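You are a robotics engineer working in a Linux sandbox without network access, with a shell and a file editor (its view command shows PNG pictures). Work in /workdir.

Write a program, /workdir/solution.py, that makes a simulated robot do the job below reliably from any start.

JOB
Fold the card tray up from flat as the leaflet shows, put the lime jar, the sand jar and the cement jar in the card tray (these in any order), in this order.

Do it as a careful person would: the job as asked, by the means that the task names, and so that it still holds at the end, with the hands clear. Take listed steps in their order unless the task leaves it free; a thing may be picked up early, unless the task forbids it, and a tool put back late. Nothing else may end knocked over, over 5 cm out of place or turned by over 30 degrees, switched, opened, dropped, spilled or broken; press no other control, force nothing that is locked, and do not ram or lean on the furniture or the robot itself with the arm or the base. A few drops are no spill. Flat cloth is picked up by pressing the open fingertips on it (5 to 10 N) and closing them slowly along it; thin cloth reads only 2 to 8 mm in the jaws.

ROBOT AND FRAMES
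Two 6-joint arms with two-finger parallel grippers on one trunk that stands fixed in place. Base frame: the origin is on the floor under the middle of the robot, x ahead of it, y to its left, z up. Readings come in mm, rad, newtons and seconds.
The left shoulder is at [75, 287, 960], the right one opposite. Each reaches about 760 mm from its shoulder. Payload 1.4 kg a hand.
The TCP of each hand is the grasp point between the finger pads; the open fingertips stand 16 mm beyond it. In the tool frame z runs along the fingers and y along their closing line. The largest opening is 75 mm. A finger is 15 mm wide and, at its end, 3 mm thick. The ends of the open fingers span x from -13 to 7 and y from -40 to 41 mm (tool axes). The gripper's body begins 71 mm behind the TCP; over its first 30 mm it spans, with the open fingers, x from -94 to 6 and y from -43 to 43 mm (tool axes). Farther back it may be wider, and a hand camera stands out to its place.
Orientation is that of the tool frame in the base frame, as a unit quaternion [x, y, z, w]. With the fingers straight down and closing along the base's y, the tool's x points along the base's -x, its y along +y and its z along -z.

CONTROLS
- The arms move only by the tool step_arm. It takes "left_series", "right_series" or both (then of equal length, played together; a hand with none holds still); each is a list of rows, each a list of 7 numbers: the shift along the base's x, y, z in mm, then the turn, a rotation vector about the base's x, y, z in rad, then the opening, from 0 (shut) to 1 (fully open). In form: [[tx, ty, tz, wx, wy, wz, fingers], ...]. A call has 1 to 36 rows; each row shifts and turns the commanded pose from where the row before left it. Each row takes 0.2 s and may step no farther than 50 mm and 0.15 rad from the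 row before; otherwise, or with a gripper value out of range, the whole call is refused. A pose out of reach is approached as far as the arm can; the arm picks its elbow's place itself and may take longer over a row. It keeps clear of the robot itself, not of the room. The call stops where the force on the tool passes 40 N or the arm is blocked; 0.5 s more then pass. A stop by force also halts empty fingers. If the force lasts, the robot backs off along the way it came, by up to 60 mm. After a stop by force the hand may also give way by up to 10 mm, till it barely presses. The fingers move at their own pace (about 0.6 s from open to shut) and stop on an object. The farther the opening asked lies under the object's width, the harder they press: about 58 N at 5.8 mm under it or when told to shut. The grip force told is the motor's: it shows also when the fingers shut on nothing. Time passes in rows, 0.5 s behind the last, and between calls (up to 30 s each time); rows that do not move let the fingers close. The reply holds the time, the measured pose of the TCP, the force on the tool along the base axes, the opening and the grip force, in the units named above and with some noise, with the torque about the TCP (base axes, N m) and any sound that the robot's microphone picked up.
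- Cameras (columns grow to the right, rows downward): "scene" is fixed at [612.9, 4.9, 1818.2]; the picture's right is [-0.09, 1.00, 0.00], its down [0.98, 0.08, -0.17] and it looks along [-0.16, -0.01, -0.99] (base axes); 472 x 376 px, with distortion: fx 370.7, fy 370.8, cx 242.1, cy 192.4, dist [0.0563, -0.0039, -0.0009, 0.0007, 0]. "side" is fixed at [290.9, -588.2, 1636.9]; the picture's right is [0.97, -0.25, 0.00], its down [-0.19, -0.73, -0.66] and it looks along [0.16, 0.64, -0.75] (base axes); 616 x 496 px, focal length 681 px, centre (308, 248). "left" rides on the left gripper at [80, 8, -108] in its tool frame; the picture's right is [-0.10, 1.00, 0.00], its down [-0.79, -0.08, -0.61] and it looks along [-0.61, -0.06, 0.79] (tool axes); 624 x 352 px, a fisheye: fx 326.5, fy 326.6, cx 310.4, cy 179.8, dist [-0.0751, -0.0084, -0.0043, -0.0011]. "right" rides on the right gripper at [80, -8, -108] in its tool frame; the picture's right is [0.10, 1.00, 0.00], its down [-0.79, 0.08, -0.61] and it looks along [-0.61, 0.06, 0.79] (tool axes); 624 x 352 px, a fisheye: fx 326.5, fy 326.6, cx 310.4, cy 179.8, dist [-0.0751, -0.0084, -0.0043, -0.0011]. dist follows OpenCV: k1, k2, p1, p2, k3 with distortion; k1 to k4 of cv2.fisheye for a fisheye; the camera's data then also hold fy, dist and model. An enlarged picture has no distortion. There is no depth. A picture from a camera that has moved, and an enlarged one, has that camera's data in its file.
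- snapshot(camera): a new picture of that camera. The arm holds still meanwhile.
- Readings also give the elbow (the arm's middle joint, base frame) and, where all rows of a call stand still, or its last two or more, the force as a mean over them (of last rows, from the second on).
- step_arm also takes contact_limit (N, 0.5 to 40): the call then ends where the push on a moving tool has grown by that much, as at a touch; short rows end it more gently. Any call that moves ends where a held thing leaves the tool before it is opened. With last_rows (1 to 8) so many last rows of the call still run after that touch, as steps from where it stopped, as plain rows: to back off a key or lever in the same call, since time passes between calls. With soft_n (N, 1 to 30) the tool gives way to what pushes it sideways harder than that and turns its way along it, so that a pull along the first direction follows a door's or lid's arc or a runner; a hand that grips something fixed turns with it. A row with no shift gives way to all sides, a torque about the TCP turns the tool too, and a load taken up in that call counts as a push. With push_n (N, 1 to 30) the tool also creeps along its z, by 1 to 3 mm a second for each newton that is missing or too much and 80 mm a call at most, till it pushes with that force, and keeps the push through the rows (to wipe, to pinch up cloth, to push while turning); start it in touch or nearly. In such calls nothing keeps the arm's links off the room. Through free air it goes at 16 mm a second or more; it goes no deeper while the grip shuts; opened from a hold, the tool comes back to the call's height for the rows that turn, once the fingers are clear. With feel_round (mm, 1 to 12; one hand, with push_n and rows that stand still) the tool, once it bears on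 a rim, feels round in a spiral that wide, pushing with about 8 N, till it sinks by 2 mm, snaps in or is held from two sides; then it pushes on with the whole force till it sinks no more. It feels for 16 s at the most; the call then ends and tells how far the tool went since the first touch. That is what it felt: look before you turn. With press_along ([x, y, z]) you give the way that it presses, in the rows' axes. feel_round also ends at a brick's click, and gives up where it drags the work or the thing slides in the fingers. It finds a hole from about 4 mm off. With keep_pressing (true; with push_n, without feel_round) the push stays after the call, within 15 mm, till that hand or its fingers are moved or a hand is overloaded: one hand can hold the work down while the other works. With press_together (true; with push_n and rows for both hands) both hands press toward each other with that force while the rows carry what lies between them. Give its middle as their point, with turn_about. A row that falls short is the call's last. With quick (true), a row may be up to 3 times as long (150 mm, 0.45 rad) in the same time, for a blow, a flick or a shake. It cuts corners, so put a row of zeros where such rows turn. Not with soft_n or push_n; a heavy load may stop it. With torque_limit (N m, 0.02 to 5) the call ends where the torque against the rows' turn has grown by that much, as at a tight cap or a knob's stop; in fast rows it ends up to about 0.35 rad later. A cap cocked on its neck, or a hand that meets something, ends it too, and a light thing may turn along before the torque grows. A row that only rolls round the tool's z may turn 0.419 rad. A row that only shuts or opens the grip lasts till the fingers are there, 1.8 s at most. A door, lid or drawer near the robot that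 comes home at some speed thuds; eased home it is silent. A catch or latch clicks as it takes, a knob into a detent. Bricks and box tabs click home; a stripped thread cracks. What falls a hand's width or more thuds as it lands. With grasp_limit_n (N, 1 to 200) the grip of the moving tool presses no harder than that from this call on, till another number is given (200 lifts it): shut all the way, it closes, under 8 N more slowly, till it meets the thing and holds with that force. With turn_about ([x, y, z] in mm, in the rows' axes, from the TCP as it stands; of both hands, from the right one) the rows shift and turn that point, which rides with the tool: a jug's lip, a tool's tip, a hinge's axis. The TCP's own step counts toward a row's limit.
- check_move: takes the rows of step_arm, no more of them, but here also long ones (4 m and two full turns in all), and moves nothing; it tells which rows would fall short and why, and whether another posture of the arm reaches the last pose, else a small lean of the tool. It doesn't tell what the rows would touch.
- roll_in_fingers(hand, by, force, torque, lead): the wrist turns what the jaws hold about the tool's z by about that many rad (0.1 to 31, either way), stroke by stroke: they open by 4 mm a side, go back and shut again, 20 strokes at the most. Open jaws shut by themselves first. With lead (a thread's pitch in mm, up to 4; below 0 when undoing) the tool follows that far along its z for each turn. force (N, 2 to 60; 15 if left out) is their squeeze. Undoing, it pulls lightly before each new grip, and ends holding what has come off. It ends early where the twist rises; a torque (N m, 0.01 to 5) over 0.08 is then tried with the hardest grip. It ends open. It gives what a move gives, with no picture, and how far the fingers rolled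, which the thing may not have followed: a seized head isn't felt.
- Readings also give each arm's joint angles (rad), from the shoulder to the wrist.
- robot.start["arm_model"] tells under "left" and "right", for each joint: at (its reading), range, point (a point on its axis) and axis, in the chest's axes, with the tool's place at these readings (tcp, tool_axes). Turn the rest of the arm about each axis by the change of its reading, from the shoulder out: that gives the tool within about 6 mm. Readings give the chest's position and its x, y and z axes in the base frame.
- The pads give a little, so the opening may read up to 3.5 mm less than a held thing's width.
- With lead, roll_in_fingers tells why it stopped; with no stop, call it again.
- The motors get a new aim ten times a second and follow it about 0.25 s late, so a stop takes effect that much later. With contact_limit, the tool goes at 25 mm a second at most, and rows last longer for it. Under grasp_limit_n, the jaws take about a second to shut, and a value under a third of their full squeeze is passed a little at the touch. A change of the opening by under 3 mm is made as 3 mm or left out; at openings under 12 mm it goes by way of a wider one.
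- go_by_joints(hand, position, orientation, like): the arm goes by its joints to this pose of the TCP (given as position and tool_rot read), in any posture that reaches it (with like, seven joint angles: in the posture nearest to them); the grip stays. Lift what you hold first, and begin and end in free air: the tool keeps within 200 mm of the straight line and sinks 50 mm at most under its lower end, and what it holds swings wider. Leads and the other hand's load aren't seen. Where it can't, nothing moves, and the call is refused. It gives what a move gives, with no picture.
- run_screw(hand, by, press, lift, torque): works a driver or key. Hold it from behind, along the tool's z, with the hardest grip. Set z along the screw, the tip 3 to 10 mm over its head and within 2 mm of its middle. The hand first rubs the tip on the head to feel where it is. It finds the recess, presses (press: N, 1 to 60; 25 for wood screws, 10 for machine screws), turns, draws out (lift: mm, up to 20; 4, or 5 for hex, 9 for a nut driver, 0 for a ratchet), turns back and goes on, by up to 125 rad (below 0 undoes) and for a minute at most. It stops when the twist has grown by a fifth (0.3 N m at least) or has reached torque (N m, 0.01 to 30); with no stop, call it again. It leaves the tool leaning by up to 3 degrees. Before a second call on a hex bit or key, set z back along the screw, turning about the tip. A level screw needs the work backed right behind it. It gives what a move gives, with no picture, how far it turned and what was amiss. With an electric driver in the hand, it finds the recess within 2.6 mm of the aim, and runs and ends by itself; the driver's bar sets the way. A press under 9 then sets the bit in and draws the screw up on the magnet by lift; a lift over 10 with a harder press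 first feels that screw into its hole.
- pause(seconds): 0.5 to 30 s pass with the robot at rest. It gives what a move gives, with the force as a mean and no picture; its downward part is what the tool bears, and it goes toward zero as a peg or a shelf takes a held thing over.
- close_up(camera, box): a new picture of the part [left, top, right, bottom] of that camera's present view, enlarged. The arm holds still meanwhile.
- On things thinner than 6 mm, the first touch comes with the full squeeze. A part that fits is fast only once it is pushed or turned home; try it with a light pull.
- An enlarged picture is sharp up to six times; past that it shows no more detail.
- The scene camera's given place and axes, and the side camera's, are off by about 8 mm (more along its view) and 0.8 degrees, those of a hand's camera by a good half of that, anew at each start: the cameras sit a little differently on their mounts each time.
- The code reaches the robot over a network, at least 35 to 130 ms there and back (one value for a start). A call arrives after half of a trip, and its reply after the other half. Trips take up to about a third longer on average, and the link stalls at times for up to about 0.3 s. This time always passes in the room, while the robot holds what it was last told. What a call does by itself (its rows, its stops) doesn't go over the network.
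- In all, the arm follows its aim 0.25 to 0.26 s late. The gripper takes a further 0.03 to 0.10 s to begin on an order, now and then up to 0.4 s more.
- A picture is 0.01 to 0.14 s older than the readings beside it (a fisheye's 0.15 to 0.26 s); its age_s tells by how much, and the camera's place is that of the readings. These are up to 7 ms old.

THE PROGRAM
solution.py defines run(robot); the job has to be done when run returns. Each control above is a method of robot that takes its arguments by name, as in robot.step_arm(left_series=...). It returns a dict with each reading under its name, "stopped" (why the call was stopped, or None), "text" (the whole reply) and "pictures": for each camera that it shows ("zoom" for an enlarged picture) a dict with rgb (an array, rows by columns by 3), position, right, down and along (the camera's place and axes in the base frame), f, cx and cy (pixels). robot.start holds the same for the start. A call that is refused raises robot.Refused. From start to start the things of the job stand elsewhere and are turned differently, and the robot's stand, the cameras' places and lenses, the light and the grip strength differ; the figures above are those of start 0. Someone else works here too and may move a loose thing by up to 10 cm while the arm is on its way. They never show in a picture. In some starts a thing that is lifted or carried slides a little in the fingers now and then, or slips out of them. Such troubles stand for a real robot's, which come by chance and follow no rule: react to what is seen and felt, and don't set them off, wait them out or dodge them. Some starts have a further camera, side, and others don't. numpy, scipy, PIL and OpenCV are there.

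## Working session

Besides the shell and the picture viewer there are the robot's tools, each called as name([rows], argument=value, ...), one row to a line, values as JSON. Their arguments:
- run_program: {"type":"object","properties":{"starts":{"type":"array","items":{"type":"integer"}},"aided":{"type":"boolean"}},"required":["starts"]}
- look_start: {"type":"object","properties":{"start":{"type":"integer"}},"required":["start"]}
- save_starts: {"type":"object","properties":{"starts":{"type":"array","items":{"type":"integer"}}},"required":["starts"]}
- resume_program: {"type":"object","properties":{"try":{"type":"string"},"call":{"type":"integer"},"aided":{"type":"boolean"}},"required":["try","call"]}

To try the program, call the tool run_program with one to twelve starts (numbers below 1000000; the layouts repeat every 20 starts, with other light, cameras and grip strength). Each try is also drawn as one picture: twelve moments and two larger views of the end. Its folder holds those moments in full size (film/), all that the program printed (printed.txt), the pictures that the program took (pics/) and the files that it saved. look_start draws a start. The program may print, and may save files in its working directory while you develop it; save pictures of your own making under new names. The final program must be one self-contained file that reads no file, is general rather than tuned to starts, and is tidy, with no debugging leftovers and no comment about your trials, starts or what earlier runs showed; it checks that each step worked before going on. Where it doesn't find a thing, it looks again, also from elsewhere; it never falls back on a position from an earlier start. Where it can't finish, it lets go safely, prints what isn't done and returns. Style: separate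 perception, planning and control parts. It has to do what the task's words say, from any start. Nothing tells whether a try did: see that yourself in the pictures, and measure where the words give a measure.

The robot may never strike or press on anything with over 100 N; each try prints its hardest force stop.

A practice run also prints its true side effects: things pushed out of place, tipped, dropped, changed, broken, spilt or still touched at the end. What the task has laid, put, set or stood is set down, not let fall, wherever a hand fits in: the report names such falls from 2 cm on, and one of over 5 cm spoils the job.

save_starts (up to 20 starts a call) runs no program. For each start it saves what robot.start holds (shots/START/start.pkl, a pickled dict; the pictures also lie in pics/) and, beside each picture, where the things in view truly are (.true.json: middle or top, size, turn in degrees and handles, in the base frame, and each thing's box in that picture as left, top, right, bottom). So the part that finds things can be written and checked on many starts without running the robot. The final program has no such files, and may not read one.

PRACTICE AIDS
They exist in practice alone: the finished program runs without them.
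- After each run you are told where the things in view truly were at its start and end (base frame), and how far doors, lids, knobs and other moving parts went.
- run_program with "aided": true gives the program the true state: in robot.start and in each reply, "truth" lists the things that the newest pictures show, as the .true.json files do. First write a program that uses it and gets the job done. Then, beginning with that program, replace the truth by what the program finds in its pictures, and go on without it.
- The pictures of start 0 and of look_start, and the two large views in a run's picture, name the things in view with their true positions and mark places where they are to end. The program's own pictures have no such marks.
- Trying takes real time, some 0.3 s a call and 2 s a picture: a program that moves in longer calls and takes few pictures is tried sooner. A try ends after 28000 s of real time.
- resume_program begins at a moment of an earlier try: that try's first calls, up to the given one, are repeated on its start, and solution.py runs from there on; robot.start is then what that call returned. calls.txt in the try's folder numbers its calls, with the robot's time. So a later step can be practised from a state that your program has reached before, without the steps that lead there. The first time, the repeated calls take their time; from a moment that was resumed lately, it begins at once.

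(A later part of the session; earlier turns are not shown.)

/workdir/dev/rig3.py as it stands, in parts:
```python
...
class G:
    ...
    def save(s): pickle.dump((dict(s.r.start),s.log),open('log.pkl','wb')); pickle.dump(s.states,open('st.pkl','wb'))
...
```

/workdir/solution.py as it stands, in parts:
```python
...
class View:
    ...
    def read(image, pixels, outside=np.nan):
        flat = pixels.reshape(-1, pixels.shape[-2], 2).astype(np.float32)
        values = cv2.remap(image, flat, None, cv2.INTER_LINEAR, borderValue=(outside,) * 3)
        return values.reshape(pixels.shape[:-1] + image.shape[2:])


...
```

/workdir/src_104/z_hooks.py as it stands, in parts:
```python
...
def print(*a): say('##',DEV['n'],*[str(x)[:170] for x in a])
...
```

run_program(starts=[711,731,751,700,703,705,706,707,715,718])

```text
start 711: the program ran to its end; ended at 780 s after 476 calls; force stops 1, the hardest at 40 N; side effects: none; picture: runs/104_start711/film.png
truly, at the start (base frame, mm): card tray middle [465.0, 130.0, 741.0], turned -90.0 degrees; lime jar middle [606.0, -122.0, 777.0], turned -166.0 degrees; card tray inside top [469.0, 130.0, 743.0], turned -90.0 degrees; sand jar middle [626.0, -201.0, 777.0], turned -166.0 degrees; cement jar middle [646.0, -280.0, 777.0], turned -166.0 degrees; card tray front wall middle [369.0, 130.0, 741.0], turned to 0.0 degrees (shut 90.0, open 0.0); card tray right front ear middle [371.0, -5.0, 741.0], turned to 0.0 degrees (shut 90.0, open 0.0); card tray left front ear middle [371.0, 265.0, 741.0], turned to 0.0 degrees (shut 90.0, open 0.0); card tray right inner wall middle [465.0, -72.0, 741.0], turned to 0.0 degrees (shut 90.0, open 0.0); card tray right outer wall middle [465.0, -8.0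, 741.0], turned to 0.0 degrees (shut 90.0, open 0.0); card tray right wall top middle [465.0, -40.0, 741.0], turned to 0.0 degrees (shut 90.0, open 0.0); card tray left outer wall middle [465.0, 268.0, 741.0], turned to 0.0 degrees (shut 90.0, open 0.0); card tray left wall top middle [465.0, 300.0, 741.0], turned to 0.0 degrees (shut 90.0, open 0.0); jar tray middle [626.0, -201.0, 745.0], turned -166.0 degrees; card tray back wall middle [561.0, 130.0, 741.0], turned to 0.0 degrees (shut 90.0, open 0.0); card tray left inner wall middle [465.0, 332.0, 741.0], turned to 0.0 degrees (shut 90.0, open 0.0)
truly, at the end (base frame, mm): card tray middle [412.0, 54.0, 741.0], turned -91.0 degrees; lime jar middle [407.0, 108.0, 776.0], turned -121.0 degrees; card tray inside top [416.0, 54.0, 743.0], turned -91.0 degrees; sand jar middle [430.0, 49.0, 776.0], turned -121.0 degrees; cement jar middle [407.0, -5.0, 776.0], turned -77.0 degrees; card tray left wall top middle [413.0, 159.0, 800.0], turned to 81.8 degrees (shut 90.0, open 0.0); card tray left front ear middle [376.0, 159.0, 769.0], turned to 89.6 degrees (shut 90.0, open 0.0); card tray left outer wall middle [413.0, 162.0, 771.0], turned to 89.6 degrees (shut 90.0, open 0.0); card tray left inner wall middle [413.0, 155.0, 772.0], turned to 97.4 degrees (shut 90.0, open 0.0); card tray left back ear middle [450.0, 159.0, 770.0], turned to 89.6 degrees (shut 90.0, open 0.0); card tray right wall top middle [411.0, -51.0, 800.0], turned to 81.5 degrees (shut 90.0, open 0.0); card tray right front ear middle [374.0, -51.0, 769.0], turned to 89.6 degrees (shut 90.0, open 0.0)
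truly, parts that move: card tray front wall turns from 90 (shut) to 0 (open) degrees: 0 at the start, 0 to 120 on the way, 90.3 at the end; card tray right front ear turns from 90 (shut) to 0 (open) degrees: 0 at the start, 0 to 144.7 on the way, 89.6 at the end; card tray left front ear turns from 90 (shut) to 0 (open) degrees: 0 at the start, 0 to 157.2 on the way, 89.6 at the end; card tray right inner wall turns from 90 (shut) to 0 (open) degrees: 0 at the start, -0.1 to 99.3 on the way, 97.7 at the end; card tray right outer wall turns from 90 (shut) to 0 (open) degrees: 0 at the start, 0 to 91.9 on the way, 89.6 at the end; card tray right wall top turns from 90 (shut) to 0 (open) degrees: 0 at the start, -0.1 to 81.7 on the way, 81.5 at the end; card tray left outer wall turns from 90 (shut) to 0 (open) degrees: 0 at the start, 0 to 90.5 on the way, 89.6 at the end; card tray left wall top turns from 90 (shut) to 0 (open) degrees: 0 at the start, -0.1 to 93 on the way, 81.8 at the end
raising a wall: stopped in row 4 (left hand): the force on the tool passed its limit at 40 N (the readings are from after the stop); the commanded pose is now the measured one
The tray is folded and holds the three jars.

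start 731: the program ran to its end; ended at 770 s after 470 calls; force stops 1, the hardest at 40 N; side effects: none; picture: runs/104_start731/film.png
truly, at the start (base frame, mm): card tray middle [465.0, 130.0, 741.0], turned -90.0 degrees; lime jar middle [606.0, -122.0, 777.0], turned -166.0 degrees; card tray inside top [469.0, 130.0, 743.0], turned -90.0 degrees; sand jar middle [626.0, -201.0, 777.0], turned -166.0 degrees; cement jar middle [646.0, -280.0, 777.0], turned -166.0 degrees; card tray front wall middle [369.0, 130.0, 741.0], turned to 0.0 degrees (shut 90.0, open 0.0); card tray right front ear middle [371.0, -5.0, 741.0], turned to 0.0 degrees (shut 90.0, open 0.0); card tray right outer wall middle [465.0, -8.0, 741.0], turned to 0.0 degrees (shut 90.0, open 0.0); card tray right inner wall middle [465.0, -72.0, 741.0], turned to 0.0 degrees (shut 90.0, open 0.0); card tray left front ear middle [371.0, 265.0, 741.0], turned to 0.0 degrees (shut 90.0, open 0.0); card tray right wall top middle [465.0, -40.0, 741.0], turned to 0.0 degrees (shut 90.0, open 0.0); card tray left outer wall middle [465.0, 268.0, 741.0], turned to 0.0 degrees (shut 90.0, open 0.0); card tray back wall middle [561.0, 130.0, 741.0], turned to 0.0 degrees (shut 90.0, open 0.0); card tray right back ear middle [559.0, -5.0, 741.0], turned to 0.0 degrees (shut 90.0, open 0.0); card tray left wall top middle [465.0, 300.0, 741.0], turned to 0.0 degrees (shut 90.0, open 0.0); jar tray middle [626.0, -201.0, 745.0], turned -166.0 degrees
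truly, at the end (base frame, mm): card tray middle [409.0, 54.0, 741.0], turned -90.0 degrees; lime jar middle [403.0, 112.0, 776.0], turned -120.0 degrees; card tray inside top [413.0, 54.0, 743.0], turned -90.0 degrees; sand jar middle [424.0, 52.0, 776.0], turned -121.0 degrees; cement jar middle [403.0, -6.0, 776.0], turned -76.0 degrees; card tray left wall top middle [409.0, 159.0, 800.0], turned to 82.0 degrees (shut 90.0, open 0.0); card tray left front ear middle [373.0, 159.0, 769.0], turned to 89.6 degrees (shut 90.0, open 0.0); card tray left outer wall middle [409.0, 162.0, 771.0], turned to 89.6 degrees (shut 90.0, open 0.0); card tray left inner wall middle [409.0, 155.0, 772.0], turned to 97.2 degrees (shut 90.0, open 0.0); card tray left back ear middle [446.0, 159.0, 770.0], turned to 89.6 degrees (shut 90.0, open 0.0); card tray right wall top middle [409.0, -52.0, 800.0], turned to 80.9 degrees (shut 90.0, open 0.0); card tray right front ear middle [372.0, -51.0, 769.0], turned to 89.6 degrees (shut 90.0, open 0.0)
truly, parts that move: card tray front wall turns from 90 (shut) to 0 (open) degrees: 0 at the start, 0 to 119.3 on the way, 90.5 at the end; card tray right front ear turns from 90 (shut) to 0 (open) degrees: 0 at the start, 0 to 147 on the way, 89.6 at the end; card tray right outer wall turns from 90 (shut) to 0 (open) degrees: 0 at the start, 0 to 91.9 on the way, 89.6 at the end; card tray right inner wall turns from 90 (shut) to 0 (open) degrees: 0 at the start, -0.1 to 100.8 on the way, 98.3 at the end; card tray left front ear turns from 90 (shut) to 0 (open) degrees: 0 at the start, 0 to 156 on the way, 89.6 at the end; card tray right wall top turns from 90 (shut) to 0 (open) degrees: 0 at the start, -0.1 to 84.2 on the way, 80.9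 at the end; card tray left outer wall turns from 90 (shut) to 0 (open) degrees: 0 at the start, 0 to 90.5 on the way, 89.6 at the end; card tray back wall turns from 90 (shut) to 0 (open) degrees: 0 at the start, 0 to 152.7 on the way, 89.4 at the end
raising a wall: stopped in row 5 (left hand): the force on the tool passed its limit at 40 N (the readings are from after the stop); the commanded pose is now the measured one
The tray is folded and holds the three jars.

start 751: the program ran to its end; ended at 794 s after 478 calls; force stops 3, the hardest at 40 N; side effects: none; picture: runs/104_start751/film.png
truly, at the start (base frame, mm): card tray middle [465.0, 130.0, 741.0], turned -90.0 degrees; lime jar middle [606.0, -122.0, 777.0], turned -166.0 degrees; card tray inside top [469.0, 130.0, 743.0], turned -90.0 degrees; sand jar middle [626.0, -201.0, 777.0], turned -166.0 degrees; cement jar middle [646.0, -280.0, 777.0], turned -166.0 degrees; card tray front wall middle [369.0, 130.0, 741.0], turned to 0.0 degrees (shut 90.0, open 0.0); card tray right front ear middle [371.0, -5.0, 741.0], turned to 0.0 degrees (shut 90.0, open 0.0); card tray left front ear middle [371.0, 265.0, 741.0], turned to 0.0 degrees (shut 90.0, open 0.0); card tray right outer wall middle [465.0, -8.0, 741.0], turned to 0.0 degrees (shut 90.0, open 0.0); card tray right wall top middle [465.0, -40.0, 741.0], turned to 0.0 degrees (shut 90.0, open 0.0); card tray right inner wall middle [465.0, -72.0, 741.0], turned to 0.0 degrees (shut 90.0, open 0.0); card tray left outer wall middle [465.0, 268.0, 741.0], turned to 0.0 degrees (shut 90.0, open 0.0); card tray left wall top middle [465.0, 300.0, 741.0], turned to 0.0 degrees (shut 90.0, open 0.0); card tray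 back wall middle [561.0, 130.0, 741.0], turned to 0.0 degrees (shut 90.0, open 0.0); card tray right back ear middle [559.0, -5.0, 741.0], turned to 0.0 degrees (shut 90.0, open 0.0); card tray left inner wall middle [465.0, 332.0, 741.0], turned to 0.0 degrees (shut 90.0, open 0.0)
truly, at the end (base frame, mm): card tray middle [405.0, 55.0, 741.0], turned -90.0 degrees; lime jar middle [402.0, 111.0, 776.0], turned -121.0 degrees; card tray inside top [409.0, 55.0, 743.0], turned -90.0 degrees; sand jar middle [422.0, 54.0, 776.0], turned -121.0 degrees; cement jar middle [402.0, -4.0, 776.0], turned -76.0 degrees; card tray left wall top middle [405.0, 160.0, 800.0], turned to 85.8 degrees (shut 90.0, open 0.0); card tray left front ear middle [369.0, 160.0, 769.0], turned to 89.6 degrees (shut 90.0, open 0.0); card tray left outer wall middle [405.0, 163.0, 771.0], turned to 89.5 degrees (shut 90.0, open 0.0); card tray left inner wall middle [405.0, 156.0, 771.0], turned to 93.5 degrees (shut 90.0, open 0.0); card tray left back ear middle [442.0, 160.0, 770.0], turned to 89.6 degrees (shut 90.0, open 0.0); card tray right wall top middle [404.0, -50.0, 800.0], turned to 80.5 degrees (shut 90.0, open 0.0); card tray right front ear middle [368.0, -50.0, 769.0], turned to 89.6 degrees (shut 90.0, open 0.0)
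truly, parts that move: card tray front wall turns from 90 (shut) to 0 (open) degrees: 0 at the start, 0 to 120.5 on the way, 90.6 at the end; card tray right front ear turns from 90 (shut) to 0 (open) degrees: 0 at the start, 0 to 145.5 on the way, 89.6 at the end; card tray left front ear turns from 90 (shut) to 0 (open) degrees: 0 at the start, 0 to 156.8 on the way, 89.6 at the end; card tray right outer wall turns from 90 (shut) to 0 (open) degrees: 0 at the start, 0 to 91.4 on the way, 89.6 at the end; card tray right wall top turns from 90 (shut) to 0 (open) degrees: 0 at the start, -0.1 to 97.7 on the way, 80.5 at the end; card tray right inner wall turns from 90 (shut) to 0 (open) degrees: 0 at the start, -0.1 to 99.9 on the way, 98.7 at the end; card tray left outer wall turns from 90 (shut) to 0 (open) degrees: 0 at the start, 0 to 90.4 on the way, 89.5 at the end; card tray left wall top turns from 90 (shut) to 0 (open) degrees: 0 at the start, -0.2 to 98.5 on the way, 85.8 at the end
raising a wall: stopped in row 4 (left hand): the force on the tool passed its limit at 40 N (the readings are from after the stop); the commanded pose is now the measured one
raising a wall: stopped in row 4 (left hand): the force on the tool passed its limit at 40 N (the readings are from after the stop); the commanded pose is now the measured one
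The tray is folded and holds the three jars.

start 700: the program ran to its end; ended at 740 s after 453 calls; force stops 1, the hardest at 40 N; side effects: none; picture: runs/104_start700/film.png
truly, at the start (base frame, mm): card tray middle [418.0, 129.0, 741.0], turned -87.0 degrees; lime jar middle [477.0, -167.0, 777.0], turned -102.0 degrees; card tray inside top [422.0, 129.0, 743.0], turned -87.0 degrees; sand jar middle [557.0, -183.0, 777.0], turned -102.0 degrees; cement jar middle [637.0, -199.0, 777.0], turned -102.0 degrees; card tray front wall middle [322.0, 124.0, 741.0], turned to 0.0 degrees (shut 90.0, open 0.0); card tray right front ear middle [331.0, -11.0, 741.0], turned to 0.0 degrees (shut 90.0, open 0.0); card tray left front ear middle [317.0, 258.0, 741.0], turned to 0.0 degrees (shut 90.0, open 0.0); card tray right outer wall middle [425.0, -9.0, 741.0], turned to 0.0 degrees (shut 90.0, open 0.0); card tray right wall top middle [427.0, -41.0, 741.0], turned to 0.0 degrees (shut 90.0, open 0.0); card tray right inner wall middle [428.0, -73.0, 741.0], turned to 0.0 degrees (shut 90.0, open 0.0); card tray left outer wall middle [411.0, 266.0, 741.0], turned to 0.0 degrees (shut 90.0, open 0.0); card tray back wall middle [514.0, 133.0, 741.0], turned to 0.0 degrees (shut 90.0, open 0.0); card tray left wall top middle [409.0, 298.0, 741.0], turned to 0.0 degrees (shut 90.0, open 0.0); card tray right back ear middle [519.0, -1.0, 741.0], turned to 0.0 degrees (shut 90.0, open 0.0); card tray left inner wall middle [408.0, 330.0, 741.0], turned to 0.0 degrees (shut 90.0, open 0.0)
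truly, at the end (base frame, mm): card tray middle [389.0, 65.0, 741.0], turned -91.0 degrees; lime jar middle [384.0, 124.0, 776.0], turned -57.0 degrees; card tray inside top [393.0, 65.0, 743.0], turned -91.0 degrees; sand jar middle [407.0, 60.0, 776.0], turned -57.0 degrees; cement jar middle [386.0, 7.0, 776.0], turned -57.0 degrees; card tray left wall top middle [390.0, 171.0, 800.0], turned to 83.9 degrees (shut 90.0, open 0.0); card tray left front ear middle [354.0, 171.0, 769.0], turned to 89.6 degrees (shut 90.0, open 0.0); card tray left outer wall middle [390.0, 174.0, 771.0], turned to 89.5 degrees (shut 90.0, open 0.0); card tray left inner wall middle [390.0, 167.0, 772.0], turned to 95.4 degrees (shut 90.0, open 0.0); card tray left back ear middle [427.0, 170.0, 770.0], turned to 89.6 degrees (shut 90.0, open 0.0); card tray right wall top middle [387.0, -40.0, 800.0], turned to 82.8 degrees (shut 90.0, open 0.0); card tray right front ear middle [351.0, -39.0, 769.0], turned to 89.6 degrees (shut 90.0, open 0.0); jar tray middle [557.0, -183.0, 745.0], turned -102.0 degrees; card tray right outer wall middle [387.0, -43.0, 771.0], turned to 89.6 degrees (shut 90.0, open 0.0)
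truly, parts that move: card tray front wall turns from 90 (shut) to 0 (open) degrees: 0 at the start, 0 to 130.4 on the way, 90.6 at the end; card tray right front ear turns from 90 (shut) to 0 (open) degrees: 0 at the start, -0.1 to 148.8 on the way, 89.6 at the end; card tray left front ear turns from 90 (shut) to 0 (open) degrees: 0 at the start, -0.1 to 158.3 on the way, 89.6 at the end; card tray right outer wall turns from 90 (shut) to 0 (open) degrees: 0 at the start, 0 to 91.4 on the way, 89.6 at the end; card tray right wall top turns from 90 (shut) to 0 (open) degrees: 0 at the start, -0.3 to 97.8 on the way, 82.8 at the end; card tray right inner wall turns from 90 (shut) to 0 (open) degrees: 0 at the start, -0.2 to 97.6 on the way, 96.5 at the end; card tray left outer wall turns from 90 (shut) to 0 (open) degrees: 0 at the start, 0 to 90.4 on the way, 89.5 at the end; card tray back wall turns from 90 (shut) to 0 (open) degrees: 0 at the start, 0 to 152.8 on the way, 89.4 at the end
The tray is folded and holds the three jars.

start 703: the program ran to its end; ended at 931 s after 571 calls; force stops 1, the hardest at 40 N; side effects: none; picture: runs/104_start703/film.png
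truly, at the start (base frame, mm): card tray middle [415.0, 230.0, 741.0], turned -90.0 degrees; lime jar middle [515.0, -83.0, 777.0], turned 91.0 degrees; card tray inside top [419.0, 230.0, 743.0], turned -90.0 degrees; sand jar middle [433.0, -84.0, 777.0], turned 91.0 degrees; cement jar middle [351.0, -85.0, 777.0], turned 91.0 degrees; card tray front wall middle [319.0, 230.0, 741.0], turned to 0.0 degrees (shut 90.0, open 0.0); jar tray middle [433.0, -84.0, 745.0], turned 91.0 degrees; card tray left front ear middle [321.0, 365.0, 741.0], turned to 0.0 degrees (shut 90.0, open 0.0); card tray left outer wall middle [415.0, 368.0, 741.0], turned to 0.0 degrees (shut 90.0, open 0.0); card tray right inner wall middle [415.0, 28.0, 741.0], turned to 0.0 degrees (shut 90.0, open 0.0); card tray left wall top middle [415.0, 400.0, 741.0], turned to 0.0 degrees (shut 90.0, open 0.0); card tray back wall middle [511.0, 230.0, 741.0], turned to 0.0 degrees (shut 90.0, open 0.0); card tray right front ear middle [321.0, 95.0, 741.0], turned to 0.0 degrees (shut 90.0, open 0.0); card tray right wall top middle [415.0, 60.0, 741.0], turned to 0.0 degrees (shut 90.0, open 0.0); card tray right outer wall middle [415.0, 92.0, 741.0], turned to 0.0 degrees (shut 90.0, open 0.0); card tray left inner wall middle [415.0, 432.0, 741.0], turned to 0.0 degrees (shut 90.0, open 0.0)
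truly, at the end (base frame, mm): card tray middle [387.0, 117.0, 741.0], turned -90.0 degrees; lime jar middle [382.0, 56.0, 776.0], turned 136.0 degrees; card tray inside top [391.0, 117.0, 743.0], turned -90.0 degrees; sand jar middle [406.0, 113.0, 776.0], turned 135.0 degrees; cement jar middle [382.0, 171.0, 776.0], turned 136.0 degrees; card tray left wall top middle [387.0, 222.0, 800.0], turned to 81.6 degrees (shut 90.0, open 0.0); card tray left front ear middle [351.0, 222.0, 769.0], turned to 89.6 degrees (shut 90.0, open 0.0); card tray left outer wall middle [387.0, 225.0, 771.0], turned to 89.6 degrees (shut 90.0, open 0.0); card tray left inner wall middle [387.0, 218.0, 772.0], turned to 97.6 degrees (shut 90.0, open 0.0); card tray left back ear middle [424.0, 222.0, 770.0], turned to 89.6 degrees (shut 90.0, open 0.0); card tray front wall middle [321.0, 117.0, 771.0], turned to 90.5 degrees (shut 90.0, open 0.0)
truly, parts that move: card tray front wall turns from 90 (shut) to 0 (open) degrees: 0 at the start, -0.1 to 127.8 on the way, 90.5 at the end; card tray left front ear turns from 90 (shut) to 0 (open) degrees: 0 at the start, 0 to 160.2 on the way, 89.6 at the end; card tray left outer wall turns from 90 (shut) to 0 (open) degrees: 0 at the start, 0 to 90.5 on the way, 89.6 at the end; card tray right inner wall turns from 90 (shut) to 0 (open) degrees: 0 at the start, -0.1 to 97.9 on the way, 96.3 at the end; card tray left wall top turns from 90 (shut) to 0 (open) degrees: 0 at the start, -0.1 to 83.4 on the way, 81.6 at the end; card tray back wall turns from 90 (shut) to 0 (open) degrees: 0 at the start, 0 to 153.3 on the way, 89.4 at the end; card tray right front ear turns from 90 (shut) to 0 (open) degrees: 0 at the start, 0 to 146.1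 on the way, 89.6 at the end; card tray right wall top turns from 90 (shut) to 0 (open) degrees: 0 at the start, -0.1 to 90.5 on the way, 83 at the end
fold up the front wall: the wall does not come up
The tray is folded and holds the three jars.

start 705: the program ran to its end; ended at 780 s after 458 calls; force stops 1, the hardest at 40 N; side effects: none; picture: runs/104_start705/film.png
truly, at the start (base frame, mm): card tray middle [365.0, 230.0, 741.0], turned -90.0 degrees; lime jar middle [537.0, -97.0, 777.0], turned 82.0 degrees; card tray inside top [369.0, 230.0, 743.0], turned -90.0 degrees; sand jar middle [456.0, -86.0, 777.0], turned 82.0 degrees; cement jar middle [375.0, -74.0, 777.0], turned 82.0 degrees; card tray front wall middle [269.0, 230.0, 741.0], turned to 0.0 degrees (shut 90.0, open 0.0); card tray back wall middle [461.0, 230.0, 741.0], turned to 0.0 degrees (shut 90.0, open 0.0); card tray right outer wall middle [365.0, 93.0, 741.0], turned to 0.0 degrees (shut 90.0, open 0.0); card tray right front ear middle [271.0, 95.0, 741.0], turned to 0.0 degrees (shut 90.0, open 0.0); card tray left outer wall middle [365.0, 368.0, 741.0], turned to 0.0 degrees (shut 90.0, open 0.0); card tray left front ear middle [271.0, 365.0, 741.0], turned to 0.0 degrees (shut 90.0, open 0.0); card tray right wall top middle [365.0, 60.0, 741.0], turned to 0.0 degrees (shut 90.0, open 0.0); card tray left wall top middle [365.0, 400.0, 741.0], turned to 0.0 degrees (shut 90.0, open 0.0); card tray right back ear middle [459.0, 96.0, 741.0], turned to 0.0 degrees (shut 90.0, open 0.0); card tray left back ear middle [459.0, 365.0, 741.0], turned to 0.0 degrees (shut 90.0, open 0.0); card tray right inner wall middle [365.0, 28.0, 741.0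], turned to 0.0 degrees (shut 90.0, open 0.0)
truly, at the end (base frame, mm): card tray middle [389.0, 125.0, 741.0], turned -90.0 degrees; lime jar middle [383.0, 65.0, 776.0], turned 126.0 degrees; card tray inside top [393.0, 125.0, 743.0], turned -90.0 degrees; sand jar middle [405.0, 125.0, 776.0], turned 126.0 degrees; cement jar middle [388.0, 185.0, 776.0], turned 126.0 degrees; card tray left wall top middle [390.0, 230.0, 800.0], turned to 81.6 degrees (shut 90.0, open 0.0); card tray left front ear middle [353.0, 230.0, 769.0], turned to 89.6 degrees (shut 90.0, open 0.0); card tray left outer wall middle [390.0, 233.0, 771.0], turned to 89.6 degrees (shut 90.0, open 0.0); card tray left inner wall middle [390.0, 226.0, 772.0], turned to 97.6 degrees (shut 90.0, open 0.0); card tray left back ear middle [427.0, 230.0, 770.0], turned to 89.6 degrees (shut 90.0, open 0.0); card tray front wall middle [323.0, 125.0, 771.0], turned to 90.4 degrees (shut 90.0, open 0.0)
truly, parts that move: card tray front wall turns from 90 (shut) to 0 (open) degrees: 0 at the start, 0 to 132.9 on the way, 90.4 at the end; card tray back wall turns from 90 (shut) to 0 (open) degrees: 0 at the start, 0 to 151.6 on the way, 89.4 at the end; card tray right outer wall turns from 90 (shut) to 0 (open) degrees: 0 at the start, 0 to 91.1 on the way, 89.6 at the end; card tray right front ear turns from 90 (shut) to 0 (open) degrees: 0 at the start, 0 to 144.8 on the way, 89.6 at the end; card tray left outer wall turns from 90 (shut) to 0 (open) degrees: 0 at the start, 0 to 90.5 on the way, 89.6 at the end; card tray left front ear turns from 90 (shut) to 0 (open) degrees: 0 at the start, 0 to 153.4 on the way, 89.6 at the end; card tray right wall top turns from 90 (shut) to 0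 (open) degrees: 0 at the start, -0.1 to 99.2 on the way, 80.4 at the end; card tray left wall top turns from 90 (shut) to 0 (open) degrees: 0 at the start, 0 to 82.1 on the way, 81.6 at the end
raising a wall: stopped in row 3 (left hand): the force on the tool passed its limit at 40 N (the readings are from after the stop); the commanded pose is now the measured one
The tray is folded and holds the three jars.

start 706: the program ran to its end; ended at 750 s after 455 calls; force stops 0; side effects: none; picture: runs/104_start706/film.png
truly, at the start (base frame, mm): card tray middle [395.0, 126.0, 741.0], turned -88.0 degrees; lime jar middle [486.0, -180.0, 777.0], turned -92.0 degrees; card tray inside top [399.0, 126.0, 743.0], turned -88.0 degrees; sand jar middle [568.0, -183.0, 777.0], turned -92.0 degrees; cement jar middle [650.0, -186.0, 777.0], turned -92.0 degrees; card tray front wall middle [300.0, 123.0, 741.0], turned to 0.0 degrees (shut 90.0, open 0.0); card tray right front ear middle [305.0, -12.0, 741.0], turned to 0.0 degrees (shut 90.0, open 0.0); card tray left front ear middle [298.0, 258.0, 741.0], turned to 0.0 degrees (shut 90.0, open 0.0); card tray right outer wall middle [399.0, -12.0, 741.0], turned to 0.0 degrees (shut 90.0, open 0.0); card tray left outer wall middle [392.0, 263.0, 741.0], turned to 0.0 degrees (shut 90.0, open 0.0); card tray right wall top middle [400.0, -44.0, 741.0], turned to 0.0 degrees (shut 90.0, open 0.0); card tray back wall middle [491.0, 128.0, 741.0], turned to 0.0 degrees (shut 90.0, open 0.0); card tray left wall top middle [391.0, 295.0, 741.0], turned to 0.0 degrees (shut 90.0, open 0.0); card tray right inner wall middle [401.0, -76.0, 741.0], turned to 0.0 degrees (shut 90.0, open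 0.0); card tray right back ear middle [493.0, -7.0, 741.0], turned to 0.0 degrees (shut 90.0, open 0.0); card tray left inner wall middle [390.0, 327.0, 741.0], turned to 0.0 degrees (shut 90.0, open 0.0)
truly, at the end (base frame, mm): card tray middle [391.0, 59.0, 741.0], turned -90.0 degrees; lime jar middle [389.0, 118.0, 776.0], turned -47.0 degrees; card tray inside top [395.0, 59.0, 743.0], turned -90.0 degrees; sand jar middle [410.0, 56.0, 776.0], turned -47.0 degrees; cement jar middle [386.0, -1.0, 776.0], turned -3.0 degrees; card tray left wall top middle [392.0, 165.0, 800.0], turned to 79.8 degrees (shut 90.0, open 0.0); card tray left front ear middle [355.0, 165.0, 769.0], turned to 89.6 degrees (shut 90.0, open 0.0); card tray left outer wall middle [392.0, 168.0, 771.0], turned to 89.6 degrees (shut 90.0, open 0.0); card tray left inner wall middle [392.0, 161.0, 772.0], turned to 99.3 degrees (shut 90.0, open 0.0); card tray left back ear middle [429.0, 165.0, 770.0], turned to 89.6 degrees (shut 90.0, open 0.0); card tray right wall top middle [391.0, -46.0, 800.0], turned to 82.3 degrees (shut 90.0, open 0.0); card tray right front ear middle [355.0, -46.0, 769.0], turned to 89.6 degrees (shut 90.0, open 0.0); card tray right outer wall middle [391.0, -49.0, 771.0], turned to 89.6 degrees (shut 90.0, open 0.0)
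truly, parts that move: card tray front wall turns from 90 (shut) to 0 (open) degrees: 0 at the start, 0 to 127.3 on the way, 90.2 at the end; card tray right front ear turns from 90 (shut) to 0 (open) degrees: 0 at the start, 0 to 143.9 on the way, 89.6 at the end; card tray left front ear turns from 90 (shut) to 0 (open) degrees: 0 at the start, 0 to 155.4 on the way, 89.6 at the end; card tray right outer wall turns from 90 (shut) to 0 (open) degrees: 0 at the start, 0 to 91.1 on the way, 89.6 at the end; card tray left outer wall turns from 90 (shut) to 0 (open) degrees: 0 at the start, 0 to 90.5 on the way, 89.6 at the end; card tray right wall top turns from 90 (shut) to 0 (open) degrees: 0 at the start, -0.1 to 82.7 on the way, 82.3 at the end; card tray back wall turns from 90 (shut) to 0 (open) degrees: 0 at the start, 0 to 153.5 on the way, 89.3 at the end; card tray left wall top turns from 90 (shut) to 0 (open) degrees: 0 at the start, -0.1 to 84 on the way, 79.8 at the end
The tray is folded and holds the three jars.

start 707: the program ran to its end; ended at 764 s after 451 calls; force stops 1, the hardest at 40 N; side effects: none; picture: runs/104_start707/film.png
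truly, at the start (base frame, mm): card tray middle [303.0, 123.0, 741.0], turned -94.0 degrees; lime jar middle [248.0, -192.0, 777.0], turned -91.0 degrees; card tray inside top [307.0, 123.0, 743.0], turned -94.0 degrees; sand jar middle [330.0, -194.0, 777.0], turned -91.0 degrees; cement jar middle [412.0, -196.0, 777.0], turned -91.0 degrees; jar tray middle [330.0, -194.0, 745.0], turned -91.0 degrees; card tray back wall middle [399.0, 117.0, 741.0], turned to 0.0 degrees (shut 90.0, open 0.0); card tray right outer wall middle [294.0, -14.0, 741.0], turned to 0.0 degrees (shut 90.0, open 0.0); card tray right inner wall middle [290.0, -78.0, 741.0], turned to 0.0 degrees (shut 90.0, open 0.0); card tray right back ear middle [389.0, -17.0, 741.0], turned to 0.0 degrees (shut 90.0, open 0.0); card tray front wall middle [208.0, 129.0, 741.0], turned to 0.0 degrees (shut 90.0, open 0.0); card tray right wall top middle [292.0, -46.0, 741.0], turned to 0.0 degrees (shut 90.0, open 0.0); card tray right front ear middle [201.0, -5.0, 741.0], turned to 0.0 degrees (shut 90.0, open 0.0); card tray left outer wall middle [312.0, 261.0, 741.0], turned to 0.0 degrees (shut 90.0, open 0.0); card tray left back ear middle [406.0, 252.0, 741.0], turned to 0.0 degrees (shut 90.0, open 0.0); card tray left wall top middle [314.0, 293.0, 741.0], turned to 0.0 degrees (shut 90.0, open 0.0)
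truly, at the end (base frame, mm): card tray middle [389.0, 62.0, 741.0], turned -90.0 degrees; lime jar middle [384.0, 4.0, 776.0], turned -91.0 degrees; sand jar middle [404.0, 61.0, 776.0], turned -46.0 degrees; cement jar middle [382.0, 112.0, 776.0], turned -46.0 degrees; jar tray middle [330.0, -194.0, 745.0], turned -91.0 degrees; card tray left wall top middle [389.0, 168.0, 800.0], turned to 80.4 degrees (shut 90.0, open 0.0); card tray left front ear middle [352.0, 167.0, 769.0], turned to 89.6 degrees (shut 90.0, open 0.0); card tray left outer wall middle [389.0, 171.0, 771.0], turned to 89.6 degrees (shut 90.0, open 0.0); card tray left inner wall middle [389.0, 164.0, 772.0], turned to 98.8 degrees (shut 90.0, open 0.0); card tray right wall top middle [389.0, -43.0, 800.0], turned to 81.7 degrees (shut 90.0, open 0.0); card tray right front ear middle [353.0, -43.0, 769.0], turned to 89.6 degrees (shut 90.0, open 0.0)
truly, parts that move: card tray back wall turns from 90 (shut) to 0 (open) degrees: 0 at the start, 0 to 153.5 on the way, 89.3 at the end; card tray right outer wall turns from 90 (shut) to 0 (open) degrees: 0 at the start, 0 to 91 on the way, 89.6 at the end; card tray right inner wall turns from 90 (shut) to 0 (open) degrees: 0 at the start, -0.3 to 97.6 on the way, 97.5 at the end; card tray right back ear turns from 90 (shut) to 0 (open) degrees: 0 at the start, -45.9 to 145.6 on the way, 89.6 at the end; card tray front wall turns from 90 (shut) to 0 (open) degrees: 0 at the start, 0 to 129 on the way, 89.9 at the end; card tray right wall top turns from 90 (shut) to 0 (open) degrees: 0 at the start, -0.1 to 81.8 on the way, 81.7 at the end; card tray right front ear turns from 90 (shut) to 0 (open) degrees: 0 at the start, 0 to 147.9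 on the way, 89.6 at the end; card tray left outer wall turns from 90 (shut) to 0 (open) degrees: 0 at the start, 0 to 90.5 on the way, 89.6 at the end
The tray is folded and holds the three jars.

start 715: the program ran to its end; ended at 790 s after 466 calls; force stops 2, the hardest at 40 N; side effects: none; picture: runs/104_start715/film.png
truly, at the start (base frame, mm): card tray middle [310.0, 75.0, 741.0], turned -86.0 degrees; lime jar middle [385.0, -271.0, 777.0], turned -69.0 degrees; card tray inside top [314.0, 76.0, 743.0], turned -86.0 degrees; sand jar middle [461.0, -242.0, 777.0], turned -69.0 degrees; cement jar middle [538.0, -212.0, 777.0], turned -69.0 degrees; card tray right inner wall middle [324.0, -126.0, 741.0], turned to 0.0 degrees (shut 90.0, open 0.0); card tray front wall middle [214.0, 69.0, 741.0], turned to 0.0 degrees (shut 90.0, open 0.0); card tray right wall top middle [322.0, -94.0, 741.0], turned to 0.0 degrees (shut 90.0, open 0.0); jar tray middle [461.0, -242.0, 745.0], turned -69.0 degrees; card tray right outer wall middle [319.0, -62.0, 741.0], turned to 0.0 degrees (shut 90.0, open 0.0); card tray right front ear middle [225.0, -66.0, 741.0], turned to 0.0 degrees (shut 90.0, open 0.0); card tray back wall middle [405.0, 82.0, 741.0], turned to 0.0 degrees (shut 90.0, open 0.0); card tray left front ear middle [206.0, 203.0, 741.0], turned to 0.0 degrees (shut 90.0, open 0.0); card tray left outer wall middle [300.0, 213.0, 741.0], turned to 0.0 degrees (shut 90.0, open 0.0); card tray right back ear middle [413.0, -52.0, 741.0], turned to 0.0 degrees (shut 90.0, open 0.0); card tray left wall top middle [298.0, 245.0, 741.0], turned to 0.0 degrees (shut 90.0, open 0.0)
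truly, at the end (base frame, mm): card tray middle [388.0, 58.0, 741.0], turned -90.0 degrees; lime jar middle [381.0, 0.0, 776.0], turned -23.0 degrees; card tray inside top [392.0, 58.0, 743.0], turned -90.0 degrees; sand jar middle [380.0, 111.0, 776.0], turned -24.0 degrees; cement jar middle [402.0, 55.0, 776.0], turned -23.0 degrees; jar tray middle [461.0, -242.0, 745.0], turned -69.0 degrees; card tray left wall top middle [388.0, 164.0, 800.0], turned to 83.3 degrees (shut 90.0, open 0.0); card tray left front ear middle [352.0, 163.0, 769.0], turned to 89.6 degrees (shut 90.0, open 0.0); card tray left outer wall middle [388.0, 167.0, 771.0], turned to 89.6 degrees (shut 90.0, open 0.0); card tray left inner wall middle [388.0, 160.0, 772.0], turned to 96.0 degrees (shut 90.0, open 0.0); card tray left back ear middle [425.0, 164.0, 770.0], turned to 89.6 degrees (shut 90.0, open 0.0); card tray right wall top middle [389.0, -47.0, 800.0], turned to 83.0 degrees (shut 90.0, open 0.0); card tray right front ear middle [352.0, -47.0, 769.0], turned to 89.6 degrees (shut 90.0, open 0.0); card tray right outer wall middle [389.0, -50.0, 771.0], turned to 89.6 degrees (shut 90.0, open 0.0)
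truly, parts that move: card tray right inner wall turns from 90 (shut) to 0 (open) degrees: 0 at the start, 0 to 97.2 on the way, 96.3 at the end; card tray front wall turns from 90 (shut) to 0 (open) degrees: 0 at the start, 0 to 127.2 on the way, 90.5 at the end; card tray right wall top turns from 90 (shut) to 0 (open) degrees: 0 at the start, -0.1 to 97.9 on the way, 83 at the end; card tray right outer wall turns from 90 (shut) to 0 (open) degrees: 0 at the start, 0 to 91.7 on the way, 89.6 at the end; card tray right front ear turns from 90 (shut) to 0 (open) degrees: 0 at the start, 0 to 149.8 on the way, 89.6 at the end; card tray back wall turns from 90 (shut) to 0 (open) degrees: 0 at the start, 0 to 153.7 on the way, 89.4 at the end; card tray left front ear turns from 90 (shut) to 0 (open) degrees: 0 at the start, 0 to 158.6 on the way, 89.6 at the end; card tray left outer wall turns from 90 (shut) to 0 (open) degrees: 0 at the start, 0 to 90.5 on the way, 89.6 at the end
raising a wall: stopped in row 4 (left hand): the force on the tool passed its limit at 40 N (the readings are from after the stop); the commanded pose is now the measured one
raising a wall: stopped in row 3 (left hand): the force on the tool passed its limit at 40 N (the readings are from after the stop); the commanded pose is now the measured one
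The tray is folded and holds the three jars.

start 718: the program ran to its end; ended at 768 s after 457 calls; force stops 1, the hardest at 40 N; side effects: none; picture: runs/104_start718/film.png
truly, at the start (base frame, mm): card tray middle [314.0, 124.0, 741.0], turned -87.0 degrees; lime jar middle [331.0, -201.0, 777.0], turned -89.0 degrees; card tray inside top [318.0, 124.0, 743.0], turned -87.0 degrees; sand jar middle [413.0, -200.0, 777.0], turned -89.0 degrees; cement jar middle [495.0, -199.0, 777.0], turned -89.0 degrees; card tray front wall middle [218.0, 119.0, 741.0], turned to 0.0 degrees (shut 90.0, open 0.0); card tray right inner wall middle [325.0, -77.0, 741.0], turned to 0.0 degrees (shut 90.0, open 0.0); card tray right front ear middle [227.0, -16.0, 741.0], turned to 0.0 degrees (shut 90.0, open 0.0); card tray right outer wall middle [322.0, -13.0, 741.0], turned to 0.0 degrees (shut 90.0, open 0.0); card tray right wall top middle [324.0, -45.0, 741.0], turned to 0.0 degrees (shut 90.0, open 0.0); jar tray middle [413.0, -200.0, 745.0], turned -89.0 degrees; card tray back wall middle [409.0, 130.0, 741.0], turned to 0.0 degrees (shut 90.0, open 0.0); card tray right back ear middle [416.0, -5.0, 741.0], turned to 0.0 degrees (shut 90.0, open 0.0); card tray left front ear middle [212.0, 253.0, 741.0], turned to 0.0 degrees (shut 90.0, open 0.0); card tray left outer wall middle [306.0, 261.0, 741.0], turned to 0.0 degrees (shut 90.0, open 0.0); card tray left wall top middle [304.0, 294.0, 741.0], turned to 0.0 degrees (shut 90.0, open 0.0)
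truly, at the end (base frame, mm): card tray middle [387.0, 60.0, 741.0], turned -91.0 degrees; lime jar middle [401.0, 57.0, 776.0], turned -44.0 degrees; card tray inside top [391.0, 60.0, 743.0], turned -91.0 degrees; sand jar middle [379.0, 111.0, 776.0], turned -47.0 degrees; cement jar middle [377.0, -4.0, 776.0], turned -44.0 degrees; jar tray middle [413.0, -200.0, 745.0], turned -89.0 degrees; card tray left wall top middle [388.0, 165.0, 800.0], turned to 82.3 degrees (shut 90.0, open 0.0); card tray left front ear middle [352.0, 165.0, 769.0], turned to 89.6 degrees (shut 90.0, open 0.0); card tray left outer wall middle [388.0, 168.0, 771.0], turned to 89.6 degrees (shut 90.0, open 0.0); card tray left inner wall middle [388.0, 161.0, 772.0], turned to 97.0 degrees (shut 90.0, open 0.0); card tray left back ear middle [425.0, 164.0, 770.0], turned to 89.6 degrees (shut 90.0, open 0.0); card tray right wall top middle [385.0, -46.0, 800.0], turned to 82.4 degrees (shut 90.0, open 0.0); card tray right front ear middle [349.0, -45.0, 769.0], turned to 89.6 degrees (shut 90.0, open 0.0); card tray right outer wall middle [385.0, -49.0, 771.0], turned to 89.6 degrees (shut 90.0, open 0.0)
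truly, parts that move: card tray front wall turns from 90 (shut) to 0 (open) degrees: 0 at the start, 0 to 130.6 on the way, 90.5 at the end; card tray right inner wall turns from 90 (shut) to 0 (open) degrees: 0 at the start, 0 to 103.3 on the way, 96.8 at the end; card tray right front ear turns from 90 (shut) to 0 (open) degrees: 0 at the start, 0 to 148 on the way, 89.6 at the end; card tray right outer wall turns from 90 (shut) to 0 (open) degrees: 0 at the start, 0 to 91.3 on the way, 89.6 at the end; card tray right wall top turns from 90 (shut) to 0 (open) degrees: 0 at the start, 0 to 97.5 on the way, 82.4 at the end; card tray back wall turns from 90 (shut) to 0 (open) degrees: 0 at the start, 0 to 153.8 on the way, 89.4 at the end; card tray right back ear turns from 90 (shut) to 0 (open) degrees: 0 at the start, -47.2 to 145.4 on the way, 89.6 at the end; card tray left front ear turns from 90 (shut) to 0 (open) degrees: 0 at the start, 0 to 157.7 on the way, 89.6 at the end
The tray is folded and holds the three jars.
```

```bash
cd /workdir && wc -l solution.py && python -c "import ast;ast.parse(open('solution.py').read());print('ok')" && ls runs | tail -15 && ls runs/104_start703 && cat runs/104_start703/printed.txt | tail -60
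```

```text
1782 solution.py
ok
103_start615
103_start616
103_start617
103_start618
103_start619
104_start700
104_start703
104_start705
104_start706
104_start707
104_start711
104_start715
104_start718
104_start731
104_start751
calls.txt
film
film.png
pics
printed.txt
solution.py
fold up the front wall: the wall does not come up
The tray is folded and holds the three jars.
```

View /workdir/runs/104_start703/film.png

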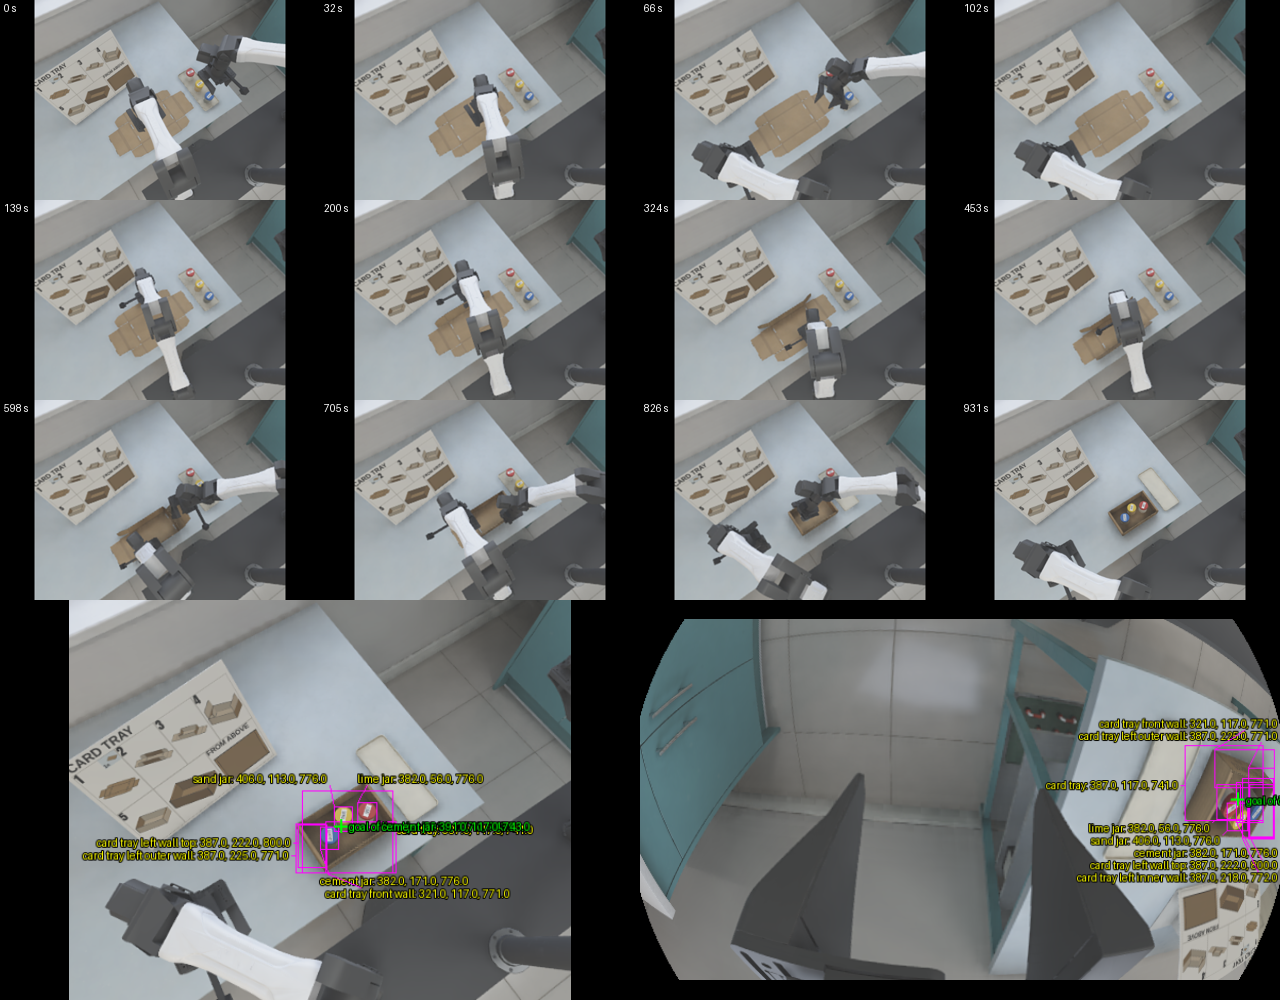

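```bash
cd /workdir && for d in runs/104_*; do cmp -s solution.py $d/solution.py && echo "$d same: $(tr '\n' '|' < $d/printed.txt)"; done; python - <<'E'
from PIL import Image
import glob
fs=sorted(glob.glob('runs/104_*/film.png'))
W=Image.new('RGB',(5*400,2*330))
for i,f in enumerate(fs):
    im=Image.open(f).crop((69,600,571,1000)).resize((400,320))
    W.paste(im,((i%5)*400,(i//5)*330))
W.save('/tmp/ends104.png'); print(fs)
E
ls runs/104_start703/film runs/104_start703/pics | head -40; ls /workdir /workdir/dev | head -120
```

```text
runs/104_start700 same: The tray is folded and holds the three jars.|
runs/104_start703 same: fold up the front wall: the wall does not come up|The tray is folded and holds the three jars.|
runs/104_start705 same: raising a wall: stopped in row 3 (left hand): the force on the tool passed its limit at 40 N (the readings are from after the stop); the commanded pose is now the measured one|The tray is folded and holds the three jars.|
runs/104_start706 same: The tray is folded and holds the three jars.|
runs/104_start707 same: The tray is folded and holds the three jars.|
runs/104_start711 same: raising a wall: stopped in row 4 (left hand): the force on the tool passed its limit at 40 N (the readings are from after the stop); the commanded pose is now the measured one|The tray is folded and holds the three jars.|
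runs/104_start715 same: raising a wall: stopped in row 4 (left hand): the force on the tool passed its limit at 40 N (the readings are from after the stop); the commanded pose is now the measured one|raising a wall: stopped in row 3 (left hand): the force on the tool passed its limit at 40 N (the readings are from after the stop); the commanded pose is now the measured one|The tray is folded and holds the three jars.|
runs/104_start718 same: The tray is folded and holds the three jars.|
runs/104_start731 same: raising a wall: stopped in row 5 (left hand): the force on the tool passed its limit at 40 N (the readings are from after the stop); the commanded pose is now the measured one|The tray is folded and holds the three jars.|
runs/104_start751 same: raising a wall: stopped in row 4 (left hand): the force on the tool passed its limit at 40 N (the readings are from after the stop); the commanded pose is now the measured one|raising a wall: stopped in row 4 (left hand): the force on the tool passed its limit at 40 N (the readings are from after the stop); the commanded pose is now the measured one|The tray is folded and holds the three jars.|
['runs/104_start700/film.png', 'runs/104_start703/film.png', 'runs/104_start705/film.png', 'runs/104_start706/film.png', 'runs/104_start707/film.png', 'runs/104_start711/film.png', 'runs/104_start715/film.png', 'runs/104_start718/film.png', 'runs/104_start731/film.png', 'runs/104_start751/film.png']
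runs/104_start703/film:
00_0s.png
01_32s.png
02_66s.png
03_102s.png
04_139s.png
05_200s.png
06_324s.png
07_453s.png
08_598s.png
09_705s.png
10_826s.png
11_931s.png

runs/104_start703/pics:
000_left.json
000_left.png
000_right.json
000_right.png
000_scene.json
000_scene.png
000_side.json
000_side.png
006_scene.json
006_scene.png
007_zoom.json
007_zoom.png
010_left.json
010_left.png
014_left.json
014_left.png
017_left.json
017_left.png
021_left.json
021_left.png
024_left.json
024_left.png
028_left.json
028_left.png
032_left.json
/workdir:
__pycache__
dev
pics
runs
shots
solution.py
src
src_065
src_072
src_078
src_085
src_086
src_090
src_098
src_100
src_104
start0
tab.py

/workdir/dev:
aik.py
box.py
cal.py
dry.py
e1.py
e10.py
e11.py
e12.py
e13.py
e14.py
e15.py
e16.py
e17.py
e18.py
e19.py
e2.py
e20.py
e21.py
e22.py
e23.py
e24.py
e25.py
e26.py
e27.py
e28.py
e29.py
e3.py
e30.py
e31.py
e4.py
e5.py
e6.py
e7.py
e8.py
e9.py
ed.py
exp_drop.py
exp_drop2.py
expo.py
j.sh
jshow.py
kin.py
last.sh
le.sh
lg.py
lib0.py
lk.py
lt.py
mk.sh
mont.py
o.sh
p1.py
p2.py
p3.py
p4.py
p5.py
pr.py
rect.py
rf.sh
rig.py
rig2.py
rig3.py
slots.py
slots2.py
solution_087.py
solution_100.py
solution_103.py
t1.py
t10.py
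t11.py
t12.py
t13.py
t14.py
t15.py
t16.py
t17.py
t18.py
t19.py
t2.py
t20.py
t21.py
t22.py
t23.py
t3.py
t30.py
t31.py
t32.py
t33.py
t34.py
t35.py
t36.py
t37.py
t38.py
t39.py
t4.py
t40.py
t41.py
t42.py
t5.py
```

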